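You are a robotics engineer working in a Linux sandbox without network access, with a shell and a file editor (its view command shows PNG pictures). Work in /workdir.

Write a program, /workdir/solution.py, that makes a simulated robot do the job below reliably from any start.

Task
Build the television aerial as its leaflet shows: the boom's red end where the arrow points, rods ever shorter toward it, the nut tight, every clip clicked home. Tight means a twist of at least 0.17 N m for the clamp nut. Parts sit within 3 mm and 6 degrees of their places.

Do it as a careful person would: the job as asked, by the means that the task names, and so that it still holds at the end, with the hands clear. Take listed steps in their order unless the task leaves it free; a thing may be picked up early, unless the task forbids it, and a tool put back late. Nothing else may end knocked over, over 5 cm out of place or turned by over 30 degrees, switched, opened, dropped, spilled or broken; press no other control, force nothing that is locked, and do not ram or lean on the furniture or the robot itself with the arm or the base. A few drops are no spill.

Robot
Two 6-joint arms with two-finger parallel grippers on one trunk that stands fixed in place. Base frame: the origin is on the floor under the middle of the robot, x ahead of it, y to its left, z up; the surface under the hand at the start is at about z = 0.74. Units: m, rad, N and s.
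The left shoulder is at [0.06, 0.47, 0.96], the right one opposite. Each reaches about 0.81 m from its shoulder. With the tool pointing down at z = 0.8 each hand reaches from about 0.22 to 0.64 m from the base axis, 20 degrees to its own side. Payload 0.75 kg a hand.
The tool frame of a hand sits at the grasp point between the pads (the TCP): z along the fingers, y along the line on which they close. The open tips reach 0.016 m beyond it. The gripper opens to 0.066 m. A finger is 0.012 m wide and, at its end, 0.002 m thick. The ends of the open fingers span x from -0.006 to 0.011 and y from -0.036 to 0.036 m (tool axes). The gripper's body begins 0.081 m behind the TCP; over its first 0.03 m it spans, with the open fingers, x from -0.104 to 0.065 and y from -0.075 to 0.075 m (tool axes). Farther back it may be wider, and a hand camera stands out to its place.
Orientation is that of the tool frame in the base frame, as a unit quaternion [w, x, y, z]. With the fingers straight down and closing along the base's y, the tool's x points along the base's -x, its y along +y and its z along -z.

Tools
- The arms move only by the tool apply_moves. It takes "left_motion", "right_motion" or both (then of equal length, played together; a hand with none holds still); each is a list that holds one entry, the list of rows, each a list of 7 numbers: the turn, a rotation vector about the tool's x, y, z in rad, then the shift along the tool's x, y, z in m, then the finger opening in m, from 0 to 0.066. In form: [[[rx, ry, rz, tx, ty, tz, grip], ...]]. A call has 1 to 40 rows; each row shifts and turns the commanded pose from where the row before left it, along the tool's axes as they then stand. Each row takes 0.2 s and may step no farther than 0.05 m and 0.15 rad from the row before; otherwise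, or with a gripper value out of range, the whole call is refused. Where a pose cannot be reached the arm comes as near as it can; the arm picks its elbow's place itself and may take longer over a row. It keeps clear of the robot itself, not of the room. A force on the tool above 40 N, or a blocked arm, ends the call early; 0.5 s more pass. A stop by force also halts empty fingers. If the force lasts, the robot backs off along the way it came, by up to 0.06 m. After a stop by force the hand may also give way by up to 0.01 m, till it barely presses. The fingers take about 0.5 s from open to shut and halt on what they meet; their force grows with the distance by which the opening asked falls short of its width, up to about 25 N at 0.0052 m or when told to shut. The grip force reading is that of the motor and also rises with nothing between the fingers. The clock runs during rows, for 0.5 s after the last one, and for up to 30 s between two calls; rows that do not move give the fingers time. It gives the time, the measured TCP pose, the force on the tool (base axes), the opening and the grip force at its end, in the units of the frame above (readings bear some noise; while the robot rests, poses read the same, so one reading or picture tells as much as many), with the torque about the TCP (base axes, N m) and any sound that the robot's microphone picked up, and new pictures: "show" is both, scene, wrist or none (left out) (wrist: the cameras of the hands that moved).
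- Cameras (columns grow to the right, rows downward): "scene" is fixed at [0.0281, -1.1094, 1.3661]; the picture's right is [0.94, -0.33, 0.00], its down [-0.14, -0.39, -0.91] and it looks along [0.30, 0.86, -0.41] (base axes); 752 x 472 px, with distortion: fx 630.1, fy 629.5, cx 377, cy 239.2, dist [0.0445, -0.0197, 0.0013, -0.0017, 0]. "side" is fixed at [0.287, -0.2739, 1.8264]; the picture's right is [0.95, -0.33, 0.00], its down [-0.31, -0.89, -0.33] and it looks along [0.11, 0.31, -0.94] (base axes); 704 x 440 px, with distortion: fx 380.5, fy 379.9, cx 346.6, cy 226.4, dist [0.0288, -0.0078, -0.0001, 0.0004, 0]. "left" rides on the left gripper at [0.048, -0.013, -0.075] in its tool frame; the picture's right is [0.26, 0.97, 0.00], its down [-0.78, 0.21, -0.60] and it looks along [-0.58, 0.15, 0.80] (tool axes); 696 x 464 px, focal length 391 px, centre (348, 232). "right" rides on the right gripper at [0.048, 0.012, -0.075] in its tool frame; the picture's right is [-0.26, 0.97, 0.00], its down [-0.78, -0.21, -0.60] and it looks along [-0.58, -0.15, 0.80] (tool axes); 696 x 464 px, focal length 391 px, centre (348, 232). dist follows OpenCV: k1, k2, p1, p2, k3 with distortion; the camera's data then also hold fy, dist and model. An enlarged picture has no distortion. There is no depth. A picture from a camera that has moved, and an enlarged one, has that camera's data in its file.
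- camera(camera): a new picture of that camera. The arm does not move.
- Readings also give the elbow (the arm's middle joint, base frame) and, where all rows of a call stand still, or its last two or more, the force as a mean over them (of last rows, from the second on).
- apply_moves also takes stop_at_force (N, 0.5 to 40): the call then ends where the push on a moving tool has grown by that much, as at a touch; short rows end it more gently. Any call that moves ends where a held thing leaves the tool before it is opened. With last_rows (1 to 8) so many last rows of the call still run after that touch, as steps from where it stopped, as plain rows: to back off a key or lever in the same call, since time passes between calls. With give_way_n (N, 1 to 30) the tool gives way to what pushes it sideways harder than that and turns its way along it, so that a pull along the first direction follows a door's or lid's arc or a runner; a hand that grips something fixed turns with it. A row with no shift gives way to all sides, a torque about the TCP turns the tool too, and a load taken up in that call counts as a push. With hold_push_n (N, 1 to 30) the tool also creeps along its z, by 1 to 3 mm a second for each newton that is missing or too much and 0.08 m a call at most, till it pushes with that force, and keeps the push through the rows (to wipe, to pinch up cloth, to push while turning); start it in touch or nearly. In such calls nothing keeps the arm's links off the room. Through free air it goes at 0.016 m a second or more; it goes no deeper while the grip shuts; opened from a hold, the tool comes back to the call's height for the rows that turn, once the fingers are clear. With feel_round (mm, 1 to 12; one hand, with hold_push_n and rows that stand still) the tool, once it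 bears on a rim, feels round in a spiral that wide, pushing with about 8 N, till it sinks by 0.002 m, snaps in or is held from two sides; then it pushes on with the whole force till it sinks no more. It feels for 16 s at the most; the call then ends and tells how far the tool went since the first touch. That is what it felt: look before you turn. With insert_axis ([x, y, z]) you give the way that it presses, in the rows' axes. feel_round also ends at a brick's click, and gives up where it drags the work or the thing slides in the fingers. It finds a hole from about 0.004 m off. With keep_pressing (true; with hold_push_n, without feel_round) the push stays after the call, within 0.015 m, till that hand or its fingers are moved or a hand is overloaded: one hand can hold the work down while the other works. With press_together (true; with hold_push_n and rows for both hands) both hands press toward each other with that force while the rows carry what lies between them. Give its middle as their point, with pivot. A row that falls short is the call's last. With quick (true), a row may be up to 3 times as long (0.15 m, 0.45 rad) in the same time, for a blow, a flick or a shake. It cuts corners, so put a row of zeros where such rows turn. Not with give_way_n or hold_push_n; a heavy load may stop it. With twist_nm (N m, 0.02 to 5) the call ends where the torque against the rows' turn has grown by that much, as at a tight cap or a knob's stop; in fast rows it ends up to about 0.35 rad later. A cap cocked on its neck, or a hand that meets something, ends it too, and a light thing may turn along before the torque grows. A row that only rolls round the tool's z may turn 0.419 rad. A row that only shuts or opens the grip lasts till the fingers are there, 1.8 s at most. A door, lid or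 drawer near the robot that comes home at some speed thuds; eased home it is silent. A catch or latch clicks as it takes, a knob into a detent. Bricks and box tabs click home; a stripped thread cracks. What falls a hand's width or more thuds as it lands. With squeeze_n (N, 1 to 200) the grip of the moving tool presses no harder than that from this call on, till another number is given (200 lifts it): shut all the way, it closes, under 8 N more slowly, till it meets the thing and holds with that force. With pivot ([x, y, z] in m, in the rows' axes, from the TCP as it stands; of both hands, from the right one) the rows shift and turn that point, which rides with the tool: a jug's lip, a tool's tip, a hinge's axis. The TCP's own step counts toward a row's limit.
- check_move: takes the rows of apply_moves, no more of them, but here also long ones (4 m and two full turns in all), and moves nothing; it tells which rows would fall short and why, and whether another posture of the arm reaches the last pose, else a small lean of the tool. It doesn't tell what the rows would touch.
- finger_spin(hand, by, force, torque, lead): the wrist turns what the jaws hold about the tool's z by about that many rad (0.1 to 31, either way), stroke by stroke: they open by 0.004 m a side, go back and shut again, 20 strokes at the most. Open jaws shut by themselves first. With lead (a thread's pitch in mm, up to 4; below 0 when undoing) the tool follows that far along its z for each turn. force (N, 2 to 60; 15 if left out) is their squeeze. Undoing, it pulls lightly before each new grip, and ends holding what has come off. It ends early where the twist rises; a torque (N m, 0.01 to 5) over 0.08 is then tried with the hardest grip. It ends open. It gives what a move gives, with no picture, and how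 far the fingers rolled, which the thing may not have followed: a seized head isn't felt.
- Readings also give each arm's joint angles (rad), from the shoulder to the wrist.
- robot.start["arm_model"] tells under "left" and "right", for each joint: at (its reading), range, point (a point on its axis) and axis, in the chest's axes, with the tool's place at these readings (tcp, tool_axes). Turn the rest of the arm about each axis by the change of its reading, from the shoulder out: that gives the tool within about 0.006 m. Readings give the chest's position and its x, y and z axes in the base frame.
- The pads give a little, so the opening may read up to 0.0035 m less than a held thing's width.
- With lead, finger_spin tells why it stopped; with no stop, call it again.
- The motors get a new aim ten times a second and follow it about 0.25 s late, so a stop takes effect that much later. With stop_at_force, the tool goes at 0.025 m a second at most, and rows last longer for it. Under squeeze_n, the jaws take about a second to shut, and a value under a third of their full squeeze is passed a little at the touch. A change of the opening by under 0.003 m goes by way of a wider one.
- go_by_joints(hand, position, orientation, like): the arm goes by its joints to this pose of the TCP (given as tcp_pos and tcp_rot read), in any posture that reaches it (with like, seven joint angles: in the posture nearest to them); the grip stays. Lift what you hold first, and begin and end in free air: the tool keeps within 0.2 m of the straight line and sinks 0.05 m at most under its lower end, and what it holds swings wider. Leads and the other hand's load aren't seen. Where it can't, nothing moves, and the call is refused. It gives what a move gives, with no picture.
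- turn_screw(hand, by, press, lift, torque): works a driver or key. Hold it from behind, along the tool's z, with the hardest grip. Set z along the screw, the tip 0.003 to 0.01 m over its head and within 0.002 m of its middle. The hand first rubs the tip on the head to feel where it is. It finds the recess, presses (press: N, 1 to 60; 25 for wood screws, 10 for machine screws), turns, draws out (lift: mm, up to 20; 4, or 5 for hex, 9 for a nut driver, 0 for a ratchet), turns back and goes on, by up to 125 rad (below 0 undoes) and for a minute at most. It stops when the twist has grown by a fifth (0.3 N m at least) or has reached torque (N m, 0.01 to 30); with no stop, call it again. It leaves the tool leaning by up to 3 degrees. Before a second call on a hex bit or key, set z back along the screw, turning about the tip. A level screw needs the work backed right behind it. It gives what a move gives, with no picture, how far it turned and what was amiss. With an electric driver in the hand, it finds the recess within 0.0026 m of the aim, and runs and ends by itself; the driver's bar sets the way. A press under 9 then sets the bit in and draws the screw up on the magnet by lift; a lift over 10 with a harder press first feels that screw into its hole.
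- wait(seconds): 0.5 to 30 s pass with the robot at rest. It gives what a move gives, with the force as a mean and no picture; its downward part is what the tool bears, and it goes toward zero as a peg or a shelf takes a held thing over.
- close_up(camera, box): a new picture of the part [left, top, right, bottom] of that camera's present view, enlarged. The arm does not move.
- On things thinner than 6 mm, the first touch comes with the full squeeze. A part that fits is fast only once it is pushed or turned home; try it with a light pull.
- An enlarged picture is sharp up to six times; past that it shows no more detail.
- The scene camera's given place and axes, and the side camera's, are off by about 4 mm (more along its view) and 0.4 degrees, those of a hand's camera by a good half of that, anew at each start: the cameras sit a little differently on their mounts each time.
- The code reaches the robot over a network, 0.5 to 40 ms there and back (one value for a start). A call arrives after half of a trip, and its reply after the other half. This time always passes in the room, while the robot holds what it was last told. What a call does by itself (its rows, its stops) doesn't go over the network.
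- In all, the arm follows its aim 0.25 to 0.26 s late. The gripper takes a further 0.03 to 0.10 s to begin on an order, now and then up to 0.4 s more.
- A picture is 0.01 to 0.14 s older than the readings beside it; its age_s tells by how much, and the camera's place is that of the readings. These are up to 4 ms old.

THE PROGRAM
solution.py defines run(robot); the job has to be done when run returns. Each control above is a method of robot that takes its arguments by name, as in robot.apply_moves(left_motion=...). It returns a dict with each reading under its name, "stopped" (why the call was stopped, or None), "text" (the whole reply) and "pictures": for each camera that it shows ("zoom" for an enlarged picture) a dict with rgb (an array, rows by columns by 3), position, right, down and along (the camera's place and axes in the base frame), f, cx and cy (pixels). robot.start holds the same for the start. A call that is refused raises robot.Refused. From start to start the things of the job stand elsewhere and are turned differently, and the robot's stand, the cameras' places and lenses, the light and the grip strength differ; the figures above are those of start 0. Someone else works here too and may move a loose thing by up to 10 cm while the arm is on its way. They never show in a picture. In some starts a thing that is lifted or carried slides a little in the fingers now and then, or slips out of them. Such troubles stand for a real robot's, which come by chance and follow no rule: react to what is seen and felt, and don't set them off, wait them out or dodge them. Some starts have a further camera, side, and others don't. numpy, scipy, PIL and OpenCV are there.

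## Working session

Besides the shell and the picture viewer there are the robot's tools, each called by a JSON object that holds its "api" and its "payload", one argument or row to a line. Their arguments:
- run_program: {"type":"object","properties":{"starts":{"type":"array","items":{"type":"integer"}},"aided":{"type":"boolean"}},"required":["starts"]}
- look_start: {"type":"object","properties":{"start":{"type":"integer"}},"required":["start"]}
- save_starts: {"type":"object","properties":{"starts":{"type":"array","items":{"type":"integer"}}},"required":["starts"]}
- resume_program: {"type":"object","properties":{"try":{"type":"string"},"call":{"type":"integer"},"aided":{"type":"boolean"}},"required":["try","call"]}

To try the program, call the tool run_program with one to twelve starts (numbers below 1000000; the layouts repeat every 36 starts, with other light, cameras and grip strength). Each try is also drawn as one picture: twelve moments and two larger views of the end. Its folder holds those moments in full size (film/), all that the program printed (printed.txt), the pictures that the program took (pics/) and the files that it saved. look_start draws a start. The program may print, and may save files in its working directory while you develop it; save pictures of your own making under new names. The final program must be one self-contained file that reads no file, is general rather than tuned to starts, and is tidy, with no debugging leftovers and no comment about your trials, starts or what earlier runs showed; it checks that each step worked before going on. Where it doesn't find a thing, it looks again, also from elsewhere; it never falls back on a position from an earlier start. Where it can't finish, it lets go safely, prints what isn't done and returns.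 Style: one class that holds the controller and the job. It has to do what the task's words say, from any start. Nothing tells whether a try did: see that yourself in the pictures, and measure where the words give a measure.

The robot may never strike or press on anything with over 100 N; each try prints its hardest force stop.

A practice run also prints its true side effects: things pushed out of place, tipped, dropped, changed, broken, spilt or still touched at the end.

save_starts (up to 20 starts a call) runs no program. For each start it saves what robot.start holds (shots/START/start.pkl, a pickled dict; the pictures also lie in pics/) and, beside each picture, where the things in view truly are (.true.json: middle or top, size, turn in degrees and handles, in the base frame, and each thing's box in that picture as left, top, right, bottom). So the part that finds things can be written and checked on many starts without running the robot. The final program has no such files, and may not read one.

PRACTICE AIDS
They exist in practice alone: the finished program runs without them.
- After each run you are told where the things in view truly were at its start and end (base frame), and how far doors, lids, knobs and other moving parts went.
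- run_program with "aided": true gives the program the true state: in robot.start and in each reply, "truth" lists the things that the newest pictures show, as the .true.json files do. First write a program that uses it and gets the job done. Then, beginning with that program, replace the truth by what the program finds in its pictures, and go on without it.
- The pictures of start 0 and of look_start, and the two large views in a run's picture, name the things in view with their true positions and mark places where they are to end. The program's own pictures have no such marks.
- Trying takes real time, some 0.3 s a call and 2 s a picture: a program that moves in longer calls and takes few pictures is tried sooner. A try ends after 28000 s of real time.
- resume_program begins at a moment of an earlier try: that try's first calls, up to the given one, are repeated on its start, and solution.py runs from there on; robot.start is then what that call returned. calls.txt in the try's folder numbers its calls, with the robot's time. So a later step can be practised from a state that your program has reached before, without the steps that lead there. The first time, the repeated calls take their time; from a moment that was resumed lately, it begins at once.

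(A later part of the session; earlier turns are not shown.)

```bash
cd /workdir && cat src/08_gripper.py src/10_parts.py
```

```text
def finger_pieces(side, gap=0.0):
    """A finger's blade, base and knuckle, in the tool's axes."""
    def section(x0, x1, y0, y1, z):
        return [(x, side * (y + gap / 2), z) for x, y in ((x0, y0), (x1, y0), (x1, y1), (x0, y1))]

    waist = section(-21.3, 18.4, 5.45, 26.2, -36.6)
    return (solid(section(-1.75, 8.3, 0, 1.55, 16.05), waist, "black"),
            solid(waist, section(-25, 26, 6.5, 24, -68), "black"),
            prism(circle(19, (18.4, -50), 16), 1, (side * (5.3 + gap / 2), side * (24 + gap / 2)), "black"))


FINGERS = {side: shape_of(*finger_pieces(side)) for side in (-1, 1)}
PAD_MIDDLE, FINGER_END = 0.0033, 0.016
# The rail, the motor, the camera and the housing opposite it.
PALM = shape_of(block(50, 150, (-105, -78), "black"), block(70, 70, (-200, -105), "black"),
                block((25, 66), 56, (-100, -66), "black"), block((-106, -25), 60, (-150, -100), "black"))


def lowest_of_hand(tools, openings):
    """The heights of the lowest points of the fingers and of the palm, at each of these tool poses."""
    ups, heights = tools[..., 2, :3], tools[..., 2, 3]
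    lower = np.stack([ups[..., 0], -np.abs(ups[..., 1]), ups[..., 2]], -1)
    fingers = (lower @ np.vstack(FINGERS[1].corners[:2]).T).min(-1) + lower[..., 1] * openings / 2
    return heights + fingers, heights + (ups @ np.vstack(PALM.corners).T).min(-1)


def palm_beyond(tools, point, way):
    """How far the palm stays beyond a point in a direction, as the hand comes in to each of these tool poses."""
    local = (way[..., None, :] @ tools[..., :3, :3])[..., 0, :]
    nearest = (local @ np.vstack(PALM.corners).T).min(-1) - HOVER * np.maximum(local[..., 2], 0)
    return ((tools[..., :3, 3] - point) * way).sum(-1) + nearest


def gap_to_robot(tools, shoulders):
    """The room that the palm has to the trunk and to its own shoulder, on its way to each of these tool poses."""
    gaps = [palm_beyond(tools, TRUNK_EDGE, turn(-Y * angle) @ X) for angle in np.linspace(0, np.pi / 2, 5)]
    outward = unit((tools[..., :3, 3] - shoulders) * [1, 1, 0])
    return np.minimum(np.max(gaps, 0) - 0.01, palm_beyond(tools, shoulders, outward) - 0.125)


# --------------------------------------------------------------- the parts
# Each part is drawn upright, with its origin at the middle of its underside and x along the boom.

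BOOM_HOLES = {"bracket": -191, "dipole": -137, "brown": -91.3, "red": -46.3, "nut": 0, "orange": 42,
              "yellow": 75, "green": 108, "blue": 141, "purple": 174, "grey": 207}
DIRECTOR_LENGTHS = {"red": 149, "brown": 156, "orange": 142, "yellow": 135, "green": 128, "blue": 121,
                    "purple": 114, "grey": 107}
HALF_TURNS = (0, np.pi)
ANY_TURN = np.radians(np.arange(0, 360, 20))
TIPS = [axis * angle for axis in (X, -X, Y, -Y) for angle in (0.11, 0.22)]
# The nut slides down its stud until it is this far over the washer; from there on it is screwed.
THREAD, PITCH, STROKE = 0.0065, 0.001, 5.4
# The twist at which the nut is tight, what the wrist's friction may add to its reading, and the reading aimed at.
TIGHT, WRIST_FRICTION, AMPLE = 0.17, 0.12, 0.36


def clip_pieces(length, paint):
    """The two legs and the peg with which a part clips onto the boom."""
    legs = [prism(np.multiply([(9.4, 0), (11.55, 0), (11.55, 9.1), (7.8, 9.1), (7.8, 1.5)], (side, 1)),
                  0, both(length), paint, 0.15) for side in (-1, 1)]
    return [*legs, prism(circle(6, count=12), 2, (3, 9.1), paint)]


def rod_pieces(length, paint):
    end = length / 2
    return [block(12.05, 23.1, (9.1, 20.9), paint, 0.7), *clip_pieces(12.1, paint),
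            tube((0, 5.7 - end, 15), (0, end - 5.7, 15), 5.9, "rod"),
            *[tube((0, side * (end - 5.7), 15), (0, side * end, 15), 6.4, paint) for side in (-1, 1)]]


def foot_pieces():
    wall = [(8, 59), (12, 59), (12, 66), (9.6, 66), (8, 64.4)]
    arrow = [(44.7, -4.8), (58.3, -4.8), (58.3, -12.5), (73.2, 0), (58.3, 12.5), (58.3, 4.8), (44.7, 4.8)]
    tip = [np.c_[circle(diameter, count=12), [height] * 12] for diameter, height in ((6, 87), (4.6, 88))]
    return [block(179.4, 113.2, (3, 20.9), "black", 6), block(32, 23.7, (20.9, 59), "black", 0.5),
            *[prism(np.multiply(wall, (side, 1)), 0, both(32), "black") for side in (-1, 1)],
            prism(circle(6, count=12), 2, (59, 87), "metal"), solid(*tip, "metal"),
            prism(circle(11.2, (0, -40.1), 6), 2, (20.9, 23.4), "metal"),
            prism(circle(5.1, (0, -40.1), 12), 2, (23.4, 35.3), "metal"),
            mark(np.add(arrow, (0, -32.3)), 21.1, "red")]


def boom_pieces():
    return [block((-211, 214), 15.1, (0, 15.1), "metal", 0.1), block((214, 224), 14.6, (0.2, 14.8), "red", 0.7),
            block((-217, -211), 14.6, (0.2, 14.8), "black", 0.7),
            *[mark(circle(6.6, (x, 0), 12), height, "metal", facing)
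              for x in BOOM_HOLES.values() for height, facing in ((15.1, 1), (0, -1))]]


def dipole_pieces():
    bend = [(12 * np.cos(angle), 68 + 12 * np.sin(angle), 11) for angle in np.linspace(0, np.pi, 6)]
    loop = [(12, -21, 11), (12, -80, 11), (-2, -80, 11), (-12, -71, 11), (-12, -21, 11)]
    wires = ([(12, 21, 11), *bend, (-12, 21, 11)], loop)
    return [block(39, 42.9, (9.1, 13), "black", 0.6), *clip_pieces(27, "black"),
            *[block((side * 12.9, side * 16), 35.9, (13, 19.9), "black", 0.6) for side in (-1, 1)],
            *[block(25.8, (side * 14.9, side * 18), (13, 19.9), "black", 0.6) for side in (-1, 1)],
            *[tube(start, end, 3.9, "rod") for wire in wires for start, end in zip(wire, wire[1:])]]


def bracket_pieces():
    posts = ((14, 71), (-20, 35))
    return [block(43.8, 22.9, (9.1, 15), "black", 0.6), *clip_pieces(43.8, "black"),
            *[block((x - 7.85, x + 7.85), 14.9, (15, top), "black", 0.4) for x, top in posts],
            *[mark(circle(7.2, (x, 0), 12), top, "black") for x, top in posts]]


def balun_pieces():
    return [block(24.2, 28.2, (0, 1.5), "board", 0.1), block(12, 14, (1.5, 15.6), "black", 2),
            *[block(13, (y - 0.45, y + 0.45), (1.5, 16.1), "copper") for y in (-3, -1, 1, 3)]]


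def nut_pieces():
    return [prism(circle(19.4), 2, (0, 6.3), "black"), prism(circle(21.9), 2, (6.3, 16), "black"),
            mark(circle(6.6), 16, "black"), mark(circle(6.6), 0, "black", -1)]


def grips_at(point, closing, width, around=None, depth=4.5, above=-np.inf, cost=0.0, seats=True):
    """The ways to hold a part at a point (mm): between two faces, or anywhere around an axis.

    The fingertips reach beyond the point by the depth, but stay above a height. Some grips do not serve to seat it."""
    grips = []
    for spin in np.radians((0, 180) if around is None else np.arange(0, 360, 10 + 10 * around[2])):
        across = turn((Z if closing[2] == 0 else X) * spin if around is None else around * spin) @ closing
        first = unit(np.cross(across, Z if abs(across[2]) < 0.99 else X))
        for lean in np.radians(np.arange(0, 360, 7.5)):
            forward = turn(across * lean) @ first
            if around is None or around[2] or abs(forward @ around) < 0.6:
                axes = np.array([np.cross(across, forward), across, forward]).T
                pad = np.array([PAD_MIDDLE, 0, FINGER_END - depth * MM])
                tool = frame(np.multiply(point, MM) - axes @ pad, axes)
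                tool[2, 3] += max(above * MM - lowest_of_hand(tool, 0)[0], 0)
                grips += [Record(hand=hand, tool=tool, pad=pad, width=width * MM, cost=cost, seats=seats)
                          for hand in range(len(HANDS))]
    return grips


def landmark(paint, point, size, reach=5, tries=8, on_rod=False, score=0.33):
    """The patch of paint by which a part is spotted, how far off that may be, and how many spots to try."""
    return Record(paint=list(PAINTS).index(paint), point=np.multiply(point, MM), size=size * MM, reach=reach * MM,
                  tries=tries, on_rod=on_rod, score=score)


def part_of(name, pieces, spotted_by, grips, base=None, seat=(0, 0, 0), entry=6.5, turns=(0,), sides=(),
            slants=(), clicks=True, push=12, tips=TIPS):
    """A part: how it looks and is held, where it sits on its base, and how far it slides in to get there.

    The turns about z are those that leave it the same. The sides and slants are other ways in which it can lie,
    and the tips are tilts from which it falls upright. It is pressed home with no more than the push."""
    grips = Record(**{field: np.array([vars(grip)[field] for grip in grips]) for field in vars(grips[0])})
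    return Record(name=name, pieces=pieces, shape=shape_of(*pieces), landmark=spotted_by, grips=grips, base=base,
                  seat=frame(np.multiply(seat, MM)), entry=entry * MM, turns=turns, sides=sides,
                  slants=[unit(Z + 0.55 * way) for way in slants], clicks=clicks, push=push, tips=tips,
                  pose=None, fitting=None, source=None, lost=False, shifts=0, spoiled=[], mirages=[])


def make_fixtures():
    """The things that the parts are laid out on."""
    ribs = [block(50, (y - 5, y + 5), (8, 16), "wood") for y in (-120, 120)]
    shapes = {"pink mat": shape_of(block(327, 177, (0, 8), "pink", 1), block((-144, -104), 7, (8, 16), "pink")),
              "cream mat": shape_of(block(327, 175, (0, 8), "cream", 1)),
              "cradle": shape_of(block(50, 279.5, (0, 8), "wood", 0.5), *ribs)}
    return {name: Record(name=name, shape=shape, pose=None) for name, shape in shapes.items()}


def make_parts():
    """The parts, in the order of the leaflet."""
    def rod(name, length, paint, base, seat):
        grips = grips_at((0, 0, 17), X, 12, depth=3.5, above=13.5)
        for y in (-26, 26):
            grips += grips_at((0, y, 15), X, 6, around=Y, depth=2.5, cost=4, seats=False)
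        spotted_by = landmark(paint, (0, 0, 14), 16, 7.5, 10, True, 0.36 if paint in ("grey", "white") else 0.25)
        return part_of(name, rod_pieces(length, paint), spotted_by, grips, base, seat, turns=HALF_TURNS, sides=(X, -Z))

    # The bracket hides the aerial from a camera that faces away from it.
    astride = grips_at((0, 0, 12), Y, 23)
    for grip in astride:
        grip.cost += 3 * (grip.tool[0, 0] > 0)
    parts = [
        part_of("foot", foot_pieces(), landmark("red", (59, -32, 21), 16, tries=12, score=0.42),
                grips_at((0, 0, 50), Y, 24, depth=7) + grips_at((0, 0, 50), X, 32, depth=7), clicks=False),
        part_of("knob", [prism(circle(22.1), 2, (0, 16.1), "white", 0.8)],
                landmark("white", (0, 0, 10), 22, tries=16, score=0.5), grips_at((0, 0, 7), Y, 22, around=Z, depth=4),
                "foot", (0, -40.1, 24.3), 11.5, ANY_TURN, (X,), (X,), push=14),
        part_of("boom", boom_pieces(), landmark("red", (219, 0, 8), 12, tries=12, score=0.5),
                grips_at((0, 0, 13.5), Y, 15, depth=3.5) + grips_at((0, 0, 7.5), Z, 15, depth=1, seats=False),
                "foot", (0, 0, 59.2), 29, sides=(Y,), clicks=False, push=8, tips=(0.66 * X, -0.66 * X)),
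        part_of("washer", [prism(circle(12), 2, (0, 1.6), "metal"), mark(circle(6.6), 1.6, "metal")],
                landmark("metal", (0, 0, 1), 11, tries=40), grips_at((0, 0, 0.8), Y, 12, around=Z, depth=2.5),
                "foot", (0, 0, 74.3), 14, ANY_TURN, clicks=False, push=0),
        part_of("nut", nut_pieces(), landmark("black", (0, 0, 10), 22, score=0.45),
                grips_at((0, 0, 12), Y, 22, around=Z, depth=4),
                "foot", (0, 0, 75.9 + THREAD / MM), 5.5, ANY_TURN, (X,), (X,), clicks=False, push=6),
        *[rod(paint + " director", length, paint, "boom", (BOOM_HOLES[paint], 0, 6))
          for paint, length in DIRECTOR_LENGTHS.items()],
        part_of("dipole", dipole_pieces(), landmark("black", (0, 0, 14), 40, score=0.4),
                grips_at((0, 0, 11), Y, 43, depth=4) + grips_at((0, 0, 11.5), X, 39, depth=2.5, cost=1, seats=False),
                "boom", (BOOM_HOLES["dipole"], 0, 6)),
        part_of("balun", balun_pieces(), landmark("board", (0, 0, 2), 26, reach=7.5, score=0.2),
                grips_at((0, 0, 12.5), Y, 14, depth=4) + grips_at((0, 0, 12.5), X, 13, depth=4, cost=0.5),
                "dipole", (0, 0, 13), 7, HALF_TURNS, slants=(X, Y), clicks=False, push=4),
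        part_of("cover", [block(39, 42.9, (0, 20.8), "white", 0.7)],
                landmark("white", (0, 0, 14), 40, reach=7.5, score=0.5),
                grips_at((0, 0, 14), X, 39) + grips_at((0, 0, 14), Y, 43), "dipole", (0, 0, 13), 7, HALF_TURNS, (X, Y)),
        part_of("bracket", bracket_pieces(), landmark("black", (3, 0, 20), 28, reach=12.5, score=0.4),
                astride + grips_at((14, 0, 45), X, 15.7, depth=3, cost=1, seats=False),
                "boom", (BOOM_HOLES["bracket"], 0, 6), sides=(Y, -Y, X)),
        rod("low reflector", 175, "white", "bracket", (-20, 0, 25.9)),
        rod("high reflector", 175, "white", "bracket", (14, 0, 61.9)),
    ]
    return {part.name: part for part in parts}


# ---------------------------------------------------------------- the bench

TABLE = 0.74
HOVER = 0.07
# How long the job may take, and how many tries in a row may fail.
TIME_ALLOWED, TRIES = 4000, 10
# The moment about its post that the foot bears before it tips.
TIPPING = 1.6
# How far the fingertips may be planned to reach below the bench, which they then graze.
GRAZE = 0.002
CELL = 0.002
BENCH = np.dstack(np.meshgrid(np.arange(0.2, 0.82, CELL), np.arange(-0.72, 0.72, CELL), 0, indexing="ij"))
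# The heights at which things lie: the bench, the mats and their ribs. What falls may also land on the foot's plate.
FLOORS, PLATE = (0, 0.008, 0.016), 0.021
# The value of an edge map where nothing can be seen: as good as a poor edge.
BLANK = 60
# Survey stations: x and sideways distance of the spot looked at, range, yaw and lean of the tool.
SURVEY = ((0.36, 0.20, 0.33, 0.3, -0.35), (0.30, 0.16, 0.28, -0.1, -0.1), (0.34, 0.02, 0.33, 0.9, -0.3),
          (0.41, 0.08, 0.28, 0.2, 0.0), (0.54, 0.02, 0.36, 0.6, -0.05), (0.60, 0.16, 0.33, -0.3, 0.05),
          (0.66, 0.30, 0.29, 0.3, 0.1), (0.62, 0.34, 0.32, 0.9, 0.0), (0.56, 0.44, 0.28, 1.5, 0.1),
          (0.56, 0.48, 0.32, -0.2, -0.15), (0.36, 0.50, 0.32, -1.2, -0.3), (0.30, 0.50, 0.28, 0.1, -0.1),
          (0.30, 0.38, 0.28, 1.0, -0.1), (0.40, 0.34, 0.30, -0.7, -0.25))

# Looks around a spot: how far beyond and beside it, and the yaw and lean of the tool.
CLOSE_LOOKS = ((0, 0, 0, -0.3), (0, 0.06, 0.8, -0.2), (0.05, 0, 0, 0.1), (0, -0.06, -0.8, -0.2), (-0.06, 0, 0.3, -0.5))
# Where the leaflet and the neighbour's instruments may stand, with y from the middle of this job's place.
SURROUNDINGS = shape_of(prism([(665, 0), (900, 0), (900, 260), (770, 260)], 1, (-250, 250), "white"),
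                        block((550, 800), (510, 800), (0, 120), "white"))


def cells_of(points):
    """The index of the bench's cells that these points lie over."""
    cells = np.round((points[..., :2] - BENCH[0, 0, :2]) / CELL).astype(int)
    return tuple(np.moveaxis(np.clip(cells, 0, np.subtract(BENCH.shape[:2], 1)), -1, 0))


def spread_over(xs, ys, yaws):
    """Level poses at all these places and headings."""
    turned = [turn(Z * yaw) for yaw in yaws]
    return np.array([frame((x, y, 0), axes) for x in xs for y in ys for axes in turned])


def glide(start, goals, count=9):
    """For each goal, level poses along the straight way to it."""
    shares = np.linspace(0, 1, count)[:, None]
    turns = wrap(heading(goals) - heading(start))[:, None, None] * shares * Z
    poses = np.tile(start, (len(goals), count, 1, 1))
    poses[..., :3, :3] = Rotation.from_rotvec(turns.reshape(-1, 3)).as_matrix().reshape(-1, count, 3, 3) @ start[:3, :3]
    poses[..., :2, 3] += shares * (goals[:, None, :2, 3] - start[:2, 3])
    return poses


def widened(cells, margin):
    """A map of the bench in which each cell has the greatest value within a margin."""
    size = 2 * round(margin / CELL) + 1
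    return cv2.dilate(np.float32(cells), cv2.getStructuringElement(cv2.MORPH_ELLIPSE, (size, size)))
```

```bash
cd /workdir && cat src/60_plan.py
```

```text
    # ------------------------------------------------- what is where, and room

    def put(self, part, pose):
        """Notes where a part is, and with it all that is fitted to it."""
        part.pose = pose
        for other in self.parts.values():
            if other.base == part.name and other.fitting is not None:
                self.put(other, pose @ other.fitting)

    def family(self, part):
        """A part and all that is fitted to it."""
        return [part] + [member for other in self.parts.values()
                         if other.base == part.name and other.fitting is not None for member in self.family(other)]

    def whole_shape(self, part):
        family = self.family(part)
        if len(family) == 1:
            return part.shape
        return shape_of(*[moved(piece, inverse(part.pose) @ member.pose) for member in family for piece in member.pieces])

    def bodies(self, *without):
        """The shape and pose of each thing that has been found, but for these. What serves as floor may be grazed."""
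        names = [part.name for part in without]
        floors = [*self.fixtures, *["foot"] * (names == ["washer"])]
        return [(thing.shape, shifted(thing.pose, -Z * GRAZE * (thing.name in floors)))
                for thing in (*self.parts.values(), *self.fixtures.values())
                if thing.pose is not None and thing.name not in names]

    def top(self, *without):
        """The height of the highest thing on the bench, but for these."""
        return max([self.table + 0.09] + [apply(pose, shape.skin)[:, 2].max() for shape, pose in self.bodies(*without)])

    def relief(self, bodies):
        """The height of these bodies over each cell of the bench."""
        heights = np.zeros(BENCH.shape[:2], np.float32)
        solids = [apply(pose, corners) for shape, pose in bodies for corners in shape.corners]
        for corners in sorted(solids, key=lambda corners: corners[:, 2].max()):
            outline = cv2.convexHull(np.int32(np.column_stack(cells_of(corners)[::-1])))
            cv2.fillConvexPoly(heights, outline, max(corners[:, 2].max() - self.table, MM))
        return heights

    def floors(self, points, margin):
        """The least and the greatest height of the floor within a margin of each point."""
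        floor = self.relief([(fixture.shape, fixture.pose) for fixture in self.fixtures.values()])
        return -widened(-floor, margin)[cells_of(points)], widened(floor, margin)[cells_of(points)]

    def home(self, part, site):
        """The pose of a part in the finished aerial, with the foot at a site."""
        if part.base is None:
            return site
        return self.home(self.parts[part.base], site) @ (part.seat if part.fitting is None else part.fitting)

    def seats(self, part, site):
        """All the poses at which a part is home."""
        return np.array([self.home(part, site) @ frame(axes=turn(Z * angle)) for angle in part.turns])

    def hand_gap(self, tool, opening, bodies):
        """The least distance of the hand from these bodies, up to a limit."""
        hand, gap = [*self.fingers(tool, opening), (PALM, tool)], 0.012
        for shape, pose in hand:
            for body in bodies:
                apart = np.linalg.norm(apply(pose, shape.centre) - apply(body[1], body[0].centre))
                if apart < shape.radius + body[0].radius:
                    gap = gap_between((shape, pose), body, gap)
        return gap

    def way_in(self, tool, opening, bodies):
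        """The least distance of the hand from these bodies and from the bench, as it comes in to a pose."""
        fingers, palm = lowest_of_hand(tool, opening)
        gap = min(fingers + GRAZE - self.table, palm - self.table)
        for back, width in ((0, opening), (0.012, opening), (0.03, opening), (HOVER, OPEN)):
            if gap > 0:
                gap = min(gap, self.hand_gap(tool @ frame(-Z * back), width, bodies))
        return gap

    # -------------------------------------------------------------- planning

    def strain(self, poses, grips):
        """How awkward it is to hold a part at each pose with each grip; infinite where that cannot be done."""
        arms, tools = list(self.arms.values()), poses[..., None, :, :] @ grips.tool
        shoulders = np.array([arm.shoulder for arm in arms])[grips.hand]
        positions = tools[..., :3, 3] - shoulders
        spare = REACH - np.linalg.norm(positions - tools[..., :3, 2] * WRIST + 0.03 * Z, axis=-1)
        lean, costs = np.pi - tilt(tools), np.full(tools.shape[:-2], np.inf)
        chosen = np.nonzero((spare > 0.008) & (lean < 1.25))
        if len(chosen[0]):
            zeros = np.array([arm.calibration[:6] for arm in arms])[grips.hand[chosen[-1]]]
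            joints = wrap(solve_joints(positions[chosen], tools[chosen][:, :3, :3]) - zeros)
            room = np.minimum(joints - JOINT_LOW, JOINT_HIGH - joints).min(1)
            fingers, palm = lowest_of_hand(tools[chosen], grips.width[chosen[-1]] + 0.006)
            apart = gap_to_robot(tools[chosen], shoulders[chosen[-1]])
            cost = ((lean[chosen] / 0.45) ** 2 + 2 * np.exp(-spare[chosen] / 0.02)
                    + 3 * np.exp(-np.abs(room) / 0.07) + 6 * np.exp(-np.abs(apart) / 0.004))
            clear = (apart > 0) & (room > 0.04) & (np.minimum(fingers + GRAZE, palm) > self.table)
            costs[chosen] = np.where(clear, cost, np.inf)
        return costs

    @staticmethod
    def cheap_grips(grips, costs, count=None):
        """The cheapest of these grips that have a finite cost, with that cost."""
        order = np.argsort(costs)[:count]
        return pick(Record(**{**vars(grips), "cost": costs}), order[np.isfinite(costs[order])])

    def pickups(self, part):
        """The grips with which the arms can reach a part where it is. Failures make like and awkward ones dearer."""
        grips = part.grips
        costs = grips.cost + self.strain(part.pose, grips) * (1 + 0.5 * len(part.spoiled))
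        for grip in part.spoiled:
            costs += 1.5 * (grips.hand == grip.hand) * (np.abs(grips.tool - grip.tool).max((1, 2)) < 0.3)
        return self.cheap_grips(grips, costs)

    @staticmethod
    def crowding(gap):
        return 3 * np.exp(-gap / 0.002) if gap > 0 else np.inf

    def best_opening(self, tool, width, others):
        """What the lack of room costs the hand around a thing of this width, and the opening that suits best."""
        return min((self.crowding(self.way_in(tool, width + spare, others)) + cost, width + spare)
                   for spare, cost in ((0.018, 0), (0.012, 0.3), (0.007, 1)))

    def approach(self, part, grip, others):
        """What the lack of room costs when a part is gripped where it is, and the best opening to come in with."""
        tool, own = part.pose @ grip.tool, [(member.shape, member.pose) for member in self.family(part)]
        if min(self.hand_gap(tool, grip.width + 0.004, own),
               self.hand_gap(tool, grip.width - 0.002, others) + 0.001) < 0:
            return np.inf, OPEN
        cost, opening = self.best_opening(tool, grip.width, others)
        gap = self.hand_gap(tool, OPEN, [(SURROUNDINGS, frame([0, self.station, self.table]))])
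        return cost + 300 * max(0.01 - gap, 0), opening

    def cheapest(self, part, grips, goals, costs, further=None):
        """The best grip and goal for which the hand is clear at both ends, given their other costs, if any.

        What a goal costs beyond that may be told by a function of its number."""
        others, best, openings, beyond = self.bodies(*self.family(part)), None, {}, set()
        for count in range(300 if costs.size else 0):
            row, column = np.unravel_index(costs.argmin(), costs.shape)
            if costs[row, column] + 0.3 + 0.02 * count + 0.05 * len(beyond) ** 2 >= (best.cost if best else np.inf):
                break
            grip = pick(grips, column)
            if column not in openings:
                cost, openings[column] = self.approach(part, grip, others)
                costs[:, column] += cost
                continue
            cost = self.crowding(self.way_in(goals[row] @ grip.tool, grip.width + 0.006, others))
            if further and row not in beyond and cost < np.inf:
                beyond.add(row)
                more = further(row)
                costs[np.linalg.norm(goals[:, :3, 3] - goals[row, :3, 3], axis=1) < 0.03] += 0.2 * np.clip(more, 0, 10)
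                costs[row] += more
            cost, costs[row, column] = cost + costs[row, column], np.inf
            if cost < (best.cost if best else np.inf):
                best = Record(cost=cost, arm=self.arms[HANDS[grip.hand]], grip=grip, opening=openings[column],
                              goal=goals[row], rest=None, number=row)
        return best

    def plan(self, part, seats):
        """The best way to take a part straight to one of its seats, if any."""
        grips = self.pickups(part)
        grips = pick(grips, grips.seats)
        return self.cheapest(part, grips, seats, grips.cost + 2 * self.strain(seats, grips))

    def plan_in_place(self, part):
        """The best way to grip a part where it is, if any."""
        grips = self.pickups(part)
        return self.cheapest(part, grips, part.pose[None], grips.cost[None].copy())

    @staticmethod
    def standing(part, axes, tip=np.zeros(3)):
        """The pose of a part that stands at the origin with these axes, or is tipped from there over an edge."""
        points = part.shape.skin @ axes.T
        edge = points[(points @ turn(tip)[2]).argmin()]
        return frame(edge * [1, 1, 0] - turn(tip) @ edge, turn(tip) @ axes)

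    def places(self, part, rest, keep_out):
        """Free spots with a level floor for a part at rest, and a cost for how hemmed in each is."""
        points = apply(rest, part.shape.skin[::len(part.shape.skin) // 150 + 1])
        if part.name == "boom":
            spots = self.fixtures["cradle"].pose @ spread_over([0], np.arange(-3, 4) * 0.025, (-np.pi / 2, np.pi / 2))
            spots[:, 2, 3] += FLOORS[-1]
        else:
            spots = self.fixtures["cradle"].pose @ spread_over(
                np.arange(-3, 14) * 0.025, np.arange(-18, 19) * 0.025, np.radians(np.arange(0, 360, 30)))
            (low, high), base = self.floors(apply_each(spots, points), 0.01), points[:, 2] < 0.003
            level = high[:, base].max(1)
            spots[:, 2, 3] += level
            spots = spots[(low[:, base].min(1) > level - MM) & ((high - points[:, 2]).max(1) < level + MM)]
        taken = self.relief(self.bodies(*self.family(part), *self.fixtures.values()))
        if keep_out:
            taken, spots = taken + keep_out.floor, spots[~keep_out.air[cells_of(spots[:, :3, 3])]]
        taken += (BENCH[..., 0] < 0.25) | (BENCH[..., 0] > 0.635) | (np.abs(BENCH[..., 1] - self.station) > 0.46)
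        room = cv2.distanceTransform(np.uint8(taken == 0), cv2.DIST_L2, 5) * CELL
        gaps = room[cells_of(apply_each(spots, points))].min(1)
        spots, gaps = spots[gaps > 0.008], gaps[gaps > 0.008]
        return spots, 2 * np.exp(-gaps / 0.012) + 2 * np.exp(-room[cells_of(spots[:, :3, 3])] / 0.025)

    def prospects(self, part, poses, seats, bodies):
        """A hopeful guess at what it costs to bring a part from each of these poses to its seat."""
        grips = pick(part.grips, part.grips.seats)
        costs = grips.cost + 2 * self.strain(seats, grips)
        for column in np.argsort(costs.min(0))[:80]:
            tool, width = seats[costs[:, column].argmin()] @ grips.tool[column], grips.width[column]
            costs[:, column] += self.crowding(self.way_in(tool, width + 0.006, bodies)) - 100
        grips = self.cheap_grips(grips, np.where(costs.min(0) < 0, costs.min(0) + 100, np.inf), 24)
        direct = (grips.cost + self.strain(poses, grips)).min(1, initial=np.inf)
        return np.minimum(direct, self.detour(poses, seats))

    @staticmethod
    def detour(poses, seats):
        """A guess at the cost of a part that will have to be set down once more on its way."""
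        return 22 + 10 * tilt(poses) + 30 * np.linalg.norm(poses[..., :2, 3] - seats[0, :2, 3], axis=-1)

    @contextmanager
    def supposing(self, poses):
        """Lets the planning see the parts at these poses."""
        actual = {name: self.parts[name].pose for name in poses}
        for name, pose in poses.items():
            self.parts[name].pose = pose
        yield
        for name, pose in actual.items():
            self.parts[name].pose = pose

    def outlook(self, part, seats):
        """What it costs to bring a part to its seat, straight or by way of another place."""
        plan, cost = self.plan(part, seats), self.detour(part.pose, seats)
        if plan:
            return min(plan.cost, cost)
        plan = self.plan_in_place(part)
        return cost + plan.cost if plan else np.inf

    def stage(self, part, seats, keep_out=None):
        """The best way to set a part down where it can be taken to its seat from, if any.

        It can be kept out of cells on the floor and in the air, and be placed with a view to the future."""
        grips, plans = self.pickups(part), []
        lying = turn(lean_of(part.pose)) @ part.pose[:3, :3]
        future = keep_out.future if keep_out else {}
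        others = [] if keep_out else self.bodies(*self.family(part))

        def further(row):
            with self.supposing({**future, part.name: rests[row]}):
                return self.outlook(part, seats) - hopes[row]

        halfway = [turn(upright(side * sign)) for side in part.sides[:1] for sign in (1, -1)]
        for axes in [*(halfway if lying[2, 2] < -0.5 else [np.eye(3)]), *[lying] * bool(lying[2, 2] < 0.5)]:
            rest = self.standing(part, axes)
            spots, crowded = self.places(part, rest, keep_out)
            if not len(spots):
                continue
            rests = spots @ rest
            hopes = self.prospects(part, rests, seats, others)
            for tip in [np.zeros(3), *(part.tips if axes[2, 2] > lying[2, 2] + 0.5 else ())]:
                held = self.standing(part, axes, tip)
                lean = np.pi - tilt(held @ grips.tool)
                fingers, palm = lowest_of_hand(held @ grips.tool, grips.width + 0.006)
                usable = (lean < 1.25) & (np.minimum(fingers + GRAZE, palm) > self.table - spots[:, 2, 3].max())
                some = pick(grips, np.argsort(np.where(usable, grips.cost + (lean / 0.45) ** 2, np.inf))[:min(usable.sum(), 60)])
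                costs = some.cost + self.strain(spots @ held, some) + (hopes + crowded + 50 * tip @ tip)[:, None]
                if costs.min(initial=np.inf) < min([plan.cost for plan in plans], default=np.inf):
                    plan = self.cheapest(part, some, spots @ held, costs, further)
                    if plan:
                        plan.rest = rests[plan.number]
                        plans.append(plan)
        return min(plans, key=lambda plan: plan.cost, default=None)

    def level(self, part):
        """Makes a part's height agree with the floor that it lies on."""
        points = apply(part.pose, part.shape.skin)
        most, least = (points[:, 2] - self.table - self.floors(points, 0.004)).min(1)
        excess = np.clip(0, least, most)
        self.put(part, shifted(part.pose, -Z * excess * (abs(excess) < 0.009)))

    def make_room(self, part):
        """A loose part that hems this one in, and the plan that moves it away."""
        site, around = self.parts["foot"].pose, widened(self.relief([(part.shape, part.pose)]), 0.05)
        gaps = {other.name: gap_between((part.shape, part.pose), (other.shape, other.pose), 0.05)
                for other in self.loose_parts() if other is not part}
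        for other in (self.parts[name] for name in sorted(gaps, key=gaps.get) if gaps[name] < 0.05):
            self.level(other)
            plan = self.stage(other, self.seats(other, site), self.keep_out(other, site, around))
            if plan:
                return other, plan
        part.lost = True
        raise RuntimeError(f"no arm can get at the {part.name}")

    def route(self, part):
        """The next step toward a part's seat, as the part to move and its plan.

        It goes straight there if that is easy enough, else to a better place on the bench."""
        self.level(part)
        seats = self.seats(part, self.parts["foot"].pose)
        direct = self.plan(part, seats)
        if direct and direct.cost < 7 + 4 * part.shifts:
            return part, direct
        staged = self.stage(part, seats)
        if direct and not (staged and staged.cost + 6 < direct.cost):
            return part, direct
        return (part, staged) if staged else self.make_room(part)
```

```bash
cd /workdir && cat src/70_handle.py src/80_job.py
```

```text
    # -------------------------------------------------------------- handling

    def travel(self, arm, goal, opening=None, via=(), pace=0.042, **options):
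        """Goes up over everything, across, and down to the goal."""
        for other in self.arms.values():
            if other is not arm and not other.parked:
                self.park(other)
        self.cross(arm, goal, opening, via, pace, **options)

    def cross(self, arm, goal, opening=None, via=(), pace=0.042, **options):
        carried = self.family(arm.held) if arm.held else []
        points = np.vstack([np.zeros(3), *[apply(inverse(arm.tool) @ part.pose, part.shape.skin) for part in carried]])
        last = self.joints_for(arm, goal)
        tools = np.array([self.tool_pose(arm, joints) for joints in np.linspace(arm.joints, last, 9)])
        lowest = np.min([*lowest_of_hand(tools, OPEN), apply_each(tools, points)[..., 2].min(1)], 0)
        height = self.top(*carried) + (tools[:, 2, 3] - lowest).max() + 0.03
        goals = [shifted(pose, Z * max(height - pose[2, 3], 0)) for pose in (arm.tool, *via, goal)]
        self.move(arm, *goals, goal, opening=opening, pace=pace, **options)

    def carry(self, arm, goal):
        """Carries the held part to a pose. The boom is swung round over the middle of the bench."""
        tool, via = goal @ inverse(arm.hold), []
        if arm.held.name == "boom" and abs(wrap(heading(goal @ inverse(arm.held.pose)))) > 0.6:
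            via = [shifted(pose, X * (0.42 - pose[0, 3])) for pose in (arm.tool, tool)]
        self.travel(arm, tool, via=via, pace=0.03)

    def park(self, arm):
        self.cross(arm, frame([0.3, arm.side * 0.5, 1.02], DOWN))
        arm.parked = True

    def latest_view(self, arm):
        picture = self.reply["pictures"].get(arm.hand)
        return self.view_of(arm, picture) if picture else self.photograph(arm)

    def track(self, part, views, spread=0.003):
        """Measures a part anew, with all that is fitted to it, as it lies in the last of the views.

        If it is not found so, it may have been pushed or tipped since the earlier ones."""
        distance, lean = np.linalg.norm(views[-1].camera[:3, 3] - part.pose[:3, 3]), lean_of(part.pose)
        for some, spread, level in ((views, spread, np.linalg.norm(lean) < 0.06), (views[-1:], 0.004, False)):
            reach = int(np.clip(2 * spread * views[-1].f / distance, 6, 24))
            weight = self.lying_weight(part, part.pose, [spread, spread, 0.002], 0.004 if level else 0.03, 0.06)
            found = self.fit(self.whole_shape(part), nudged(part.pose, np.r_[0, 0, 0, lean * level]), some, weight,
                             self.bodies(*self.family(part)), (reach, (reach + 3) // 2, 4, 3))
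            self.note('track', part, found, difference(found.seen[-1], part.pose))  #DEV
            if found.met[-1] > 0.8 * part.landmark.score * (found.shown[-1] + 8):
                return self.put(part, found.seen[-1])
        part.lost = True
        raise RuntimeError(f"the {part.name} is not where it was")

    def measure_hold(self, arm, view):
        """Measures how the held part sits in the fingers: as it was gripped, unless it has plainly slid."""
        part, pad = arm.held, view.tool @ frame(arm.grip.pad)
        if arm.width < arm.grip.width - 0.005:
            raise RuntimeError(f"the {part.name} has slipped out of the fingers")

        def fit_from(pose, spread):
            weight = weight_at(weight_of([spread, 0.0004, spread], [0.01, 35 * spread, 0.01]), pad, pose)
            return self.fit(part.shape, pose, [view], weight, self.bodies(part), (12, 7, 4, 3), VIEW_SLACK / 10)

        found, slid = fit_from(view.tool @ arm.anchor, 0.0006), [fit_from(part.pose, 0.0016)]
        if max(found.score, slid[0].score) < max(part.landmark.score, 0.8 * arm.clarity):
            self.note('poor hold', part, found, np.zeros(1))  #DEV
            slid += [fit_from(pad @ frame((x, 0, z), turn(Y * angle)) @ inverse(pad) @ part.pose, 0.0016)
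                     for x in (-0.004, 0, 0.004) for z in (0, 0.004) for angle in (-0.25, 0, 0.25)]
        best = max(slid, key=lambda found: found.score)
        if best.score > 1.12 * found.score:
            self.say('   slid', part.name, found.score, best.score)  #DEV
            found, arm.anchor = best, inverse(view.tool) @ best.pose
        self.note('hold', part, found, difference(inverse(view.tool) @ found.pose, arm.hold))  #DEV
        if found.score < 0.7 * part.landmark.score:
            raise RuntimeError(f"the {part.name} is not in the fingers as it should be")
        arm.hold, arm.clarity = inverse(view.tool) @ found.pose, found.score
        self.put(part, found.pose)

    def grasp(self, part, plan):
        """Looks at a part from close by and grips it."""
        arm, grip = plan.arm, plan.grip
        self.travel(arm, part.pose @ grip.tool @ frame(-Z * HOVER), OPEN, show="wrist")
        views = [self.latest_view(arm)]
        self.track(part, views, 0.005)
        self.move(arm, part.pose @ grip.tool @ frame(-Z * 0.025), opening=plan.opening, pace=0.02, show="wrist")
        views.append(self.latest_view(arm))
        self.track(part, views, 0.002)
        part.spoiled.append(grip)
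        self.settle(arm, part.pose @ grip.tool)
        self.set_opening(arm, 0, 2)
        self.say('gripped', part.name, arm.width * 1e3, grip.width * 1e3, self.reply[arm.hand + '_finger_force'])  #DEV
        if not -0.004 < arm.width - grip.width < 0.003:
            part.lost = True
            self.release(arm, max(plan.opening, arm.width + 0.008))
            self.step_back(arm)
            raise RuntimeError(f"the fingers did not close on the {part.name}")
        off = difference(inverse(arm.tool) @ part.pose @ grip.tool @ frame(grip.pad), frame(grip.pad))
        self.say('   off', off * 1e3)  #DEV
        arm.hold = nudged(frame(grip.pad), off * [1, 0, 1, 0, 1, 0]) @ inverse(grip.tool @ frame(grip.pad))
        arm.held, arm.grip, arm.anchor, arm.clarity = part, grip, arm.hold, 0.0
        if part.pose[2, 3] < self.table + 0.045 and part.fitting is None:
            part.source = part.pose

    def way_out(self, arm, pose):
        """Poses that lift the held part from a pose. What lies under the aerial is first drawn out from there."""
        part, back = arm.held, inverse(arm.hold)
        others, low = self.bodies(*self.family(part)), shifted(pose, 0.025 * Z)
        roof = widened(self.relief([(member.shape, member.pose) for member in self.family(self.parts["foot"])]), 0.012)
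        bodies = [(part.shape, pose), *self.fingers(pose @ back, arm.width)]
        points = np.vstack([apply(place, shape.skin) for shape, place in bodies])

        def is_roofed(shift):
            return np.any(roof[cells_of(points + shift)] > np.maximum(points[:, 2] - self.table, 0.05))

        def is_free(pose):
            gaps = [gap_between((part.shape, pose), other) for other in others]
            return (min(*gaps, self.hand_gap(pose @ back, arm.width, others)) > 0.002
                    and np.isfinite(self.strain(pose, pick(arm.grip, None))[0]))

        if pose[2, 3] < self.table + 0.045 and is_roofed(0):
            ways = [turn(Z * angle) @ X for angle in ANY_TURN]
            for shift in (way * length for length in np.arange(0.01, 0.2, 0.01) for way in ways):
                if not is_roofed(shift) and all(is_free(shifted(low, shift * share)) for share in (1, 0.75, 0.5, 0.25)):
                    self.say('   way out', shift * 1e3)  #DEV
                    return [low, shifted(low, shift), shifted(pose, shift + 0.04 * Z)]
        return [shifted(pose, 0.04 * Z)]

    def take(self, part, plan):
        arm = plan.arm
        self.grasp(part, plan)
        self.move(arm, *[pose @ inverse(arm.hold) for pose in self.way_out(arm, part.pose)], pace=0.015, show="wrist")
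        self.measure_hold(arm, self.latest_view(arm))

    def release(self, arm, opening=None, push=0):
        """Opens the fingers and draws them back. A clip is let go under a light push, lest it be pulled out."""
        opening = opening or self.best_opening(arm.tool, arm.width + 0.001, self.bodies(*self.family(arm.held)))[1]
        if push:
            self.bear(arm, arm.tool, push, rows=1)
        else:
            self.relax(arm)
        arm.held, tool = None, arm.tool
        self.set_opening(arm, opening)
        self.move(arm, tool @ frame(-Z * 0.03), pace=0.015)

    def step_back(self, arm):
        """Draws the open hand back until it has a good view of where it has been."""
        self.move(arm, arm.tool @ frame(-Z * 0.04), opening=OPEN, show="wrist")
        return self.latest_view(arm)

    def set_down(self, arm, goal, rest):
        """Carries the held part to a pose on the bench, lets go, and looks whether it has come to rest as meant."""
        part = arm.held
        self.carry(arm, shifted(goal, 0.02 * Z))
        self.move(arm, shifted(goal, 0.008 * Z) @ inverse(arm.hold), pace=0.008, show="wrist")
        self.measure_hold(arm, self.latest_view(arm))
        self.move(arm, shifted(goal, -0.0025 * Z) @ inverse(arm.hold), pace=0.004, touching=True)
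        self.put(part, shifted(rest, (part.pose - goal)[:3, 3] * [1, 1, 0]))
        resting = part.pose
        self.release(arm)
        self.put(part, resting)
        self.track(part, [self.step_back(arm)], 0.005)

    def slide(self, foot, plan):
        """Draws the foot over the bench, bearing some of its weight."""
        arm = plan.arm
        self.grasp(foot, plan)
        path = [pose @ inverse(arm.hold) for pose in glide(foot.pose, plan.goal[None])[0]]
        self.move(arm, *[shifted(tool, 0.008 * Z) for tool in path], pace=0.008)
        self.say('slid', difference(path[-1], arm.tool) * 1e3)  #DEV
        self.move(arm, nudged(path[-1], difference(path[-1], arm.tool) * [1, 1, 0, 0, 0, 1]), pace=0.004)
        self.say('slid', difference(path[-1], arm.tool) * 1e3)  #DEV
        self.leave_foot(arm)

    def leave_foot(self, arm):
        foot = arm.held
        self.release(arm)
        self.put(foot, frame([*foot.pose[:2, 3], foot.source[2, 3]], turn(Z * heading(foot.pose))))
        self.track(foot, [self.step_back(arm)], 0.005)

    # --------------------------------------------------------------- seating

    def sight(self, arm, fitting, views):
        """Looks how far the held part is from its seat, in the seat's axes."""
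        part, view = arm.held, self.latest_view(arm)
        self.measure_hold(arm, view)
        self.track(self.parts["foot"], [*views[-1:], view], 0.002 if views else 0.004)
        views.append(view)
        miss = difference(inverse(self.parts[part.base].pose @ fitting) @ part.pose, np.eye(4))
        self.say('sight', part.name, miss * 1e3)  #DEV
        return miss

    def over_seat(self, arm, fitting, height):
        """The tool pose that has the held part at a height over its seat."""
        return self.parts[arm.held.base].pose @ fitting @ frame(Z * height) @ inverse(arm.hold)

    def steer(self, arm, fitting, views):
        """Lets the held part down to hang over its seat, by sight. It only sinks, as the joints have play."""
        for height in arm.held.entry + np.array([0.01, 0.0075, 0.005]):
            self.move(arm, self.over_seat(arm, fitting, height), pace=0.008)
            miss = self.sight(arm, fitting, views)
            if np.hypot(*miss[:2]) < 0.0016 and np.linalg.norm(miss[3:]) < 0.03:
                return
        if np.hypot(*miss[:2]) > 0.005 or np.linalg.norm(miss[3:]) > 0.1:
            raise RuntimeError(f"the {arm.held.name} cannot be brought over its seat")

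    def bear(self, arm, goal, force, rows=3):
        """Aims at a pose, and beyond it by what each joint gives under a downward push on the held part.

        Even a joint that is to stay is aimed afresh, which ends any push to the side."""
        joints = self.joints_for(arm, goal)
        moves = jacobian(joints)
        push = -Z * force
        give = (push @ moves[:3] + np.cross(goal[:3, :3] @ arm.hold[:3, 3], push) @ moves[3:]) / STIFFNESS
        change = joints + give - arm.joints
        change = np.where(np.abs(change) < 0.0005, 0.0005 * np.sign(arm.slack), change)
        self.follow({arm.hand: [arm.joints + change * (row + 1) / rows for row in range(rows)]}, touching=True)

    def pushes(self, part):
        """Ever harder pushes on a part, short of tipping the foot."""
        lever = np.linalg.norm((part.pose - self.parts["foot"].pose)[:2, 3])
        return np.arange(2, min(part.push, TIPPING / max(lever, MM)) + 0.5, 2)

    def insert(self, arm, fitting, views, strays):
        """Lowers the held part into its seat and presses it home; says whether it got there.

        The aim allows for how far earlier landings strayed."""
        part = arm.held
        height = max(part.entry - (0.009 if part.push else 0.0045), 0.0005)
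        self.steer(arm, fitting, views)
        bias = sum(strays, np.zeros(3)) / (len(strays) + 0.7)
        self.move(arm, self.over_seat(arm, fitting @ frame(-bias), height), pace=0.002, touching=True)
        if self.sound == "snap":
            return True
        goal, miss = self.over_seat(arm, fitting, 0), self.sight(arm, fitting, views)
        strays.append(np.clip(miss[:3] + bias, -0.002, 0.002) * [1, 1, 0])
        has_entered = miss[2] < part.entry - 0.0025
        if np.hypot(*miss[:2]) > (0.003 if has_entered else 0.0013 if part.push else 0):
            return False
        if not part.push:
            self.move(arm, self.over_seat(arm, fitting, 0.005), pace=0.002, touching=True)
            return self.sight(arm, fitting, views)[2] < part.entry - 0.005
        if height > 0.001 and has_entered:
            self.move(arm, goal, pace=0.003, touching=True)
        for force in self.pushes(part):
            if self.sound != "snap":
                self.bear(arm, goal, force)
            if self.sound == "snap":
                return True
            miss = self.sight(arm, fitting, [])
            if miss[2] > part.entry - 0.0025 or (not part.clicks and miss[2] < 0.0015):
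                break
        return not part.clicks and np.abs(miss[:3]).max() < 0.003

    def sits_home(self, part, views):
        """Whether the views show a part in its seat."""
        self.track(self.parts["foot"], views)
        found = self.fit(part.shape, part.pose, views, weight_of(0.002, 0.03), self.bodies(part))
        miss = difference(inverse(part.pose) @ found.pose, np.eye(4))
        self.note('check', part, found, miss)  #DEV
        return (found.score > 0.75 * part.landmark.score and np.abs(miss[:3]).max() < 0.003
                and np.hypot(*miss[3:5]) < 0.09)

    def seat(self, part, plan):
        """Takes a part to its seat, and lets go of it only when it is in. A clip that has not snapped is noted."""
        arm, base, views, strays = plan.arm, self.parts[part.base], [], []
        fitting = inverse(base.pose) @ plan.goal
        self.take(part, plan)
        self.carry(arm, shifted(plan.goal, Z * (part.entry + 0.025)))
        self.sight(arm, fitting, views)
        self.sound = None
        while not self.insert(arm, fitting, views, strays):
            if len(strays) > 1 and np.linalg.norm((base.pose @ fitting - part.pose)[:3, 3]) < 0.003:
                self.loose_place = arm.tool[:3, 3]
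                self.say('rests', part.name)  #DEV
                break
            self.move(arm, self.over_seat(arm, fitting, part.entry + 0.02), pace=0.008)
            if len(strays) == TRIES:
                raise RuntimeError(f"the {part.name} does not go home")
        part.fitting = fitting
        self.release(arm, push=2 * part.clicks)
        self.put(base, base.pose)
        if not self.sits_home(part, [self.step_back(arm)]) and not (part.clicks and self.sound == "snap"):
            part.lost = True
            raise RuntimeError(f"the {part.name} does not sit in its place")

    def clips(self):
        return [part for part in self.parts.values() if part.clicks and part.fitting is not None]

    def press_clips(self):
        """Presses the clips home, from where one was left loose, until that one has snapped.

        If none does, the likeliest is to be taken out and fitted afresh."""
        clips = sorted(self.clips(), key=lambda part: np.linalg.norm(part.pose[:3, 3] + 0.02 * Z - self.loose_place))
        for part in [clips[0], *clips]:
            plan = self.plan_in_place(part) if self.clicks < len(clips) else None
            if plan:
                self.say('press', part.name, self.clicks, len(self.clips()))  #DEV
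                self.grasp(part, plan)
                goal = plan.arm.tool
                for force in self.pushes(part):
                    if self.clicks < len(clips):
                        self.bear(plan.arm, goal, force)
                self.release(plan.arm, push=2)
                self.track(self.parts["foot"], [self.step_back(plan.arm)])
        if self.clicks < len(clips):
            clips[0].fitting = None

    # ------------------------------------------------------- turning the nut

    def roll(self, arm, angle, **options):
        """Turns the hand about its own axis; gives the torque about that."""
        path = np.linspace(arm.joints, arm.joints + np.eye(6)[5] * angle, int(angle / 0.145) + 2)
        self.follow({arm.hand: path[1:]}, touching=True, **options)
        return -np.dot(self.reply[arm.hand + "_wrist_torque"], arm.tool[:3, 2])

    def wrench(self, arm):
        """Turns the hand on in small steps until the torque is ample; gives the most that it read, as a mean of five."""
        torques, most = [0.0] * 4, 0.0
        while most < AMPLE and len(torques) < 50:
            torques.append(self.roll(arm, 0.05))
            most = max(most, np.mean(torques[-5:]))
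        self.say('torques', np.array(torques[4:]) * 100, most)  #DEV
        return most

    def over_nut(self, arm, roll):
        """The upright tool pose that grips the nut, with the wrist rolled to this angle."""
        joints = self.joints_for(arm, self.parts["nut"].pose @ frame(Z * (0.0075 + FINGER_END), DOWN))
        return self.tool_pose(arm, np.r_[joints[:5], roll])

    def tighten(self):
        """Screws the nut down, stroke by stroke, and then tightens it in small steps."""
        nut, foot, snug = self.parts["nut"], self.parts["foot"], False
        arm = min(self.arms.values(), key=lambda arm: np.linalg.norm(arm.shoulder - nut.pose[:3, 3]))
        self.travel(arm, self.over_nut(arm, -STROKE / 2) @ frame(-Z * 0.03), 0.034, show="wrist")
        for _ in range(18):
            self.track(foot, [self.latest_view(arm)])
            self.settle(arm, self.over_nut(arm, -STROKE / 2))
            self.set_opening(arm, 0, 2)
            if not 0.016 < arm.width < 0.024:
                raise RuntimeError("the fingers did not close on the nut")
            begun = arm.joints[5]
            self.bear(arm, arm.tool, 4 if snug else 2)
            if snug:
                self.tight, snug = self.wrench(arm) > TIGHT + WRIST_FRICTION, False
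            else:
                torque = self.roll(arm, STROKE, twist_nm=0.12)
                snug = bool(self.reply["stopped"]) or torque > 0.15
                self.say('stroke', arm.joints[5] - begun, torque, snug, arm.width * 1e3)  #DEV
            height = max(nut.fitting[2, 3] - PITCH * (arm.joints[5] - begun) / (2 * np.pi), nut.seat[2, 3] - THREAD)
            nut.fitting = frame(Z * height)
            self.relax(arm)
            self.set_opening(arm, 0.034)
            if self.tight:
                self.move(arm, arm.tool @ frame(-Z * 0.03), pace=0.015)
                nut.fitting = shifted(nut.seat, -THREAD * Z)
                nut.lost = not self.sits_home(nut, [self.step_back(arm)])
                return
            self.move(arm, self.over_nut(arm, -STROKE / 2) @ frame(-Z * 0.004), show="wrist")
        raise RuntimeError("the nut does not get tight")

    # --------------------------------------------------------------- the job

    def let_go(self):
        """Puts back whatever is still held, and opens the hands."""
        for arm in self.arms.values():
            part = arm.held
            if part and arm.width < arm.grip.width - 0.005:
                arm.held, part.lost = None, True
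            elif part and part.base is None:
                self.leave_foot(arm)
            elif part and part.fitting is not None:
                self.release(arm, push=2)
            elif part:
                self.move(arm, shifted(arm.tool, 0.03 * Z), pace=0.008)
                first, *path = [*self.way_out(arm, part.source)[::-1], shifted(part.source, 0.012 * Z)]
                self.carry(arm, first)
                self.move(arm, *[pose @ inverse(arm.hold) for pose in path], pace=0.015)
                self.move(arm, shifted(part.source, -0.001 * Z) @ inverse(arm.hold), pace=0.004, touching=True)
                self.release(arm)
                self.put(part, part.source)
                self.track(part, [self.step_back(arm)], 0.005)
            if arm.opening < 0.001:
                self.release(arm, arm.width + 0.02)

    def shift(self, part, plan):
        """Moves a part to another place on the bench."""
        self.say('shift', part.name, plan.arm.hand, plan.cost, plan.goal[:3, 3] * 1e3, heading(plan.goal) * 57.3)  #DEV
        if part.base is None:
            self.slide(part, plan)
        else:
            self.take(part, plan)
            self.set_down(plan.arm, plan.goal, plan.rest)
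        part.spoiled.clear()
        part.shifts += 1

    def install(self, part):
        """Takes a part to its seat, or one step toward it."""
        if part.pose is None:
            self.search(part)
        mover, plan = self.route(part)
        if plan.rest is None:
            self.say('seat', part.name, plan.arm.hand, plan.cost, (plan.goal @ plan.grip.tool)[:3, 2] * 100)  #DEV
            self.seat(part, plan)
        else:
            self.shift(mover, plan)

    def undone(self):
        """What is left to do, in the order of the leaflet: for each item, its words and the means to it."""
        items = [("putting the foot in place", self.set_foot)] * (not self.sited)
        items += [("pressing home a loose clip", self.press_clips)] * (self.clicks < len(self.clips()))
        for part in self.parts.values():
            if part.base and (part.fitting is None or part.lost):
                items.append((f"fitting the {part.name}", partial(self.install, part)))
            if part.name == "nut" and not self.tight:
                items.append(("tightening the nut", self.tighten))
        return items

    def set_foot(self):
        """One step toward having the foot at a clear site."""
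        step = self.foot_step()
        self.sited = step is None
        if step:
            self.shift(*step)

    def advance(self):
        """Puts right what the last step left amiss, and takes the next one."""
        self.let_go()
        while any(part.lost for part in self.parts.values()):
            self.search(next(part for part in self.parts.values() if part.lost))
        self.clicks = min(self.clicks, len(self.clips()))
        for _, step in self.undone()[:1]:
            step()

    def attempt(self, step, tries):
        """Tries a step until it goes through without trouble; says whether it did."""
        for _ in range(tries):
            try:
                step()
                self.save()  #DEV
                return True
            except (RuntimeError, self.robot.Refused) as trouble:
                print("Trouble:", trouble)
                self.say('TROUBLE', trouble)  #DEV
                self.save()  #DEV
        return False

    def withdraw(self):
        self.let_go()
        for arm in self.arms.values():
            self.park(arm)

    def build(self):
        """Does the whole job, and says what could not be done."""
        if self.attempt(self.look_over, 2):
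            while self.undone() and self.reply["time_s"] < TIME_ALLOWED:
                if not self.attempt(self.advance, TRIES):
                    break
        self.attempt(self.withdraw, 3)
        undone = [words for words, _ in self.undone()]
        print("Not done: " + ", ".join(undone) if undone else "The aerial is built.")
```

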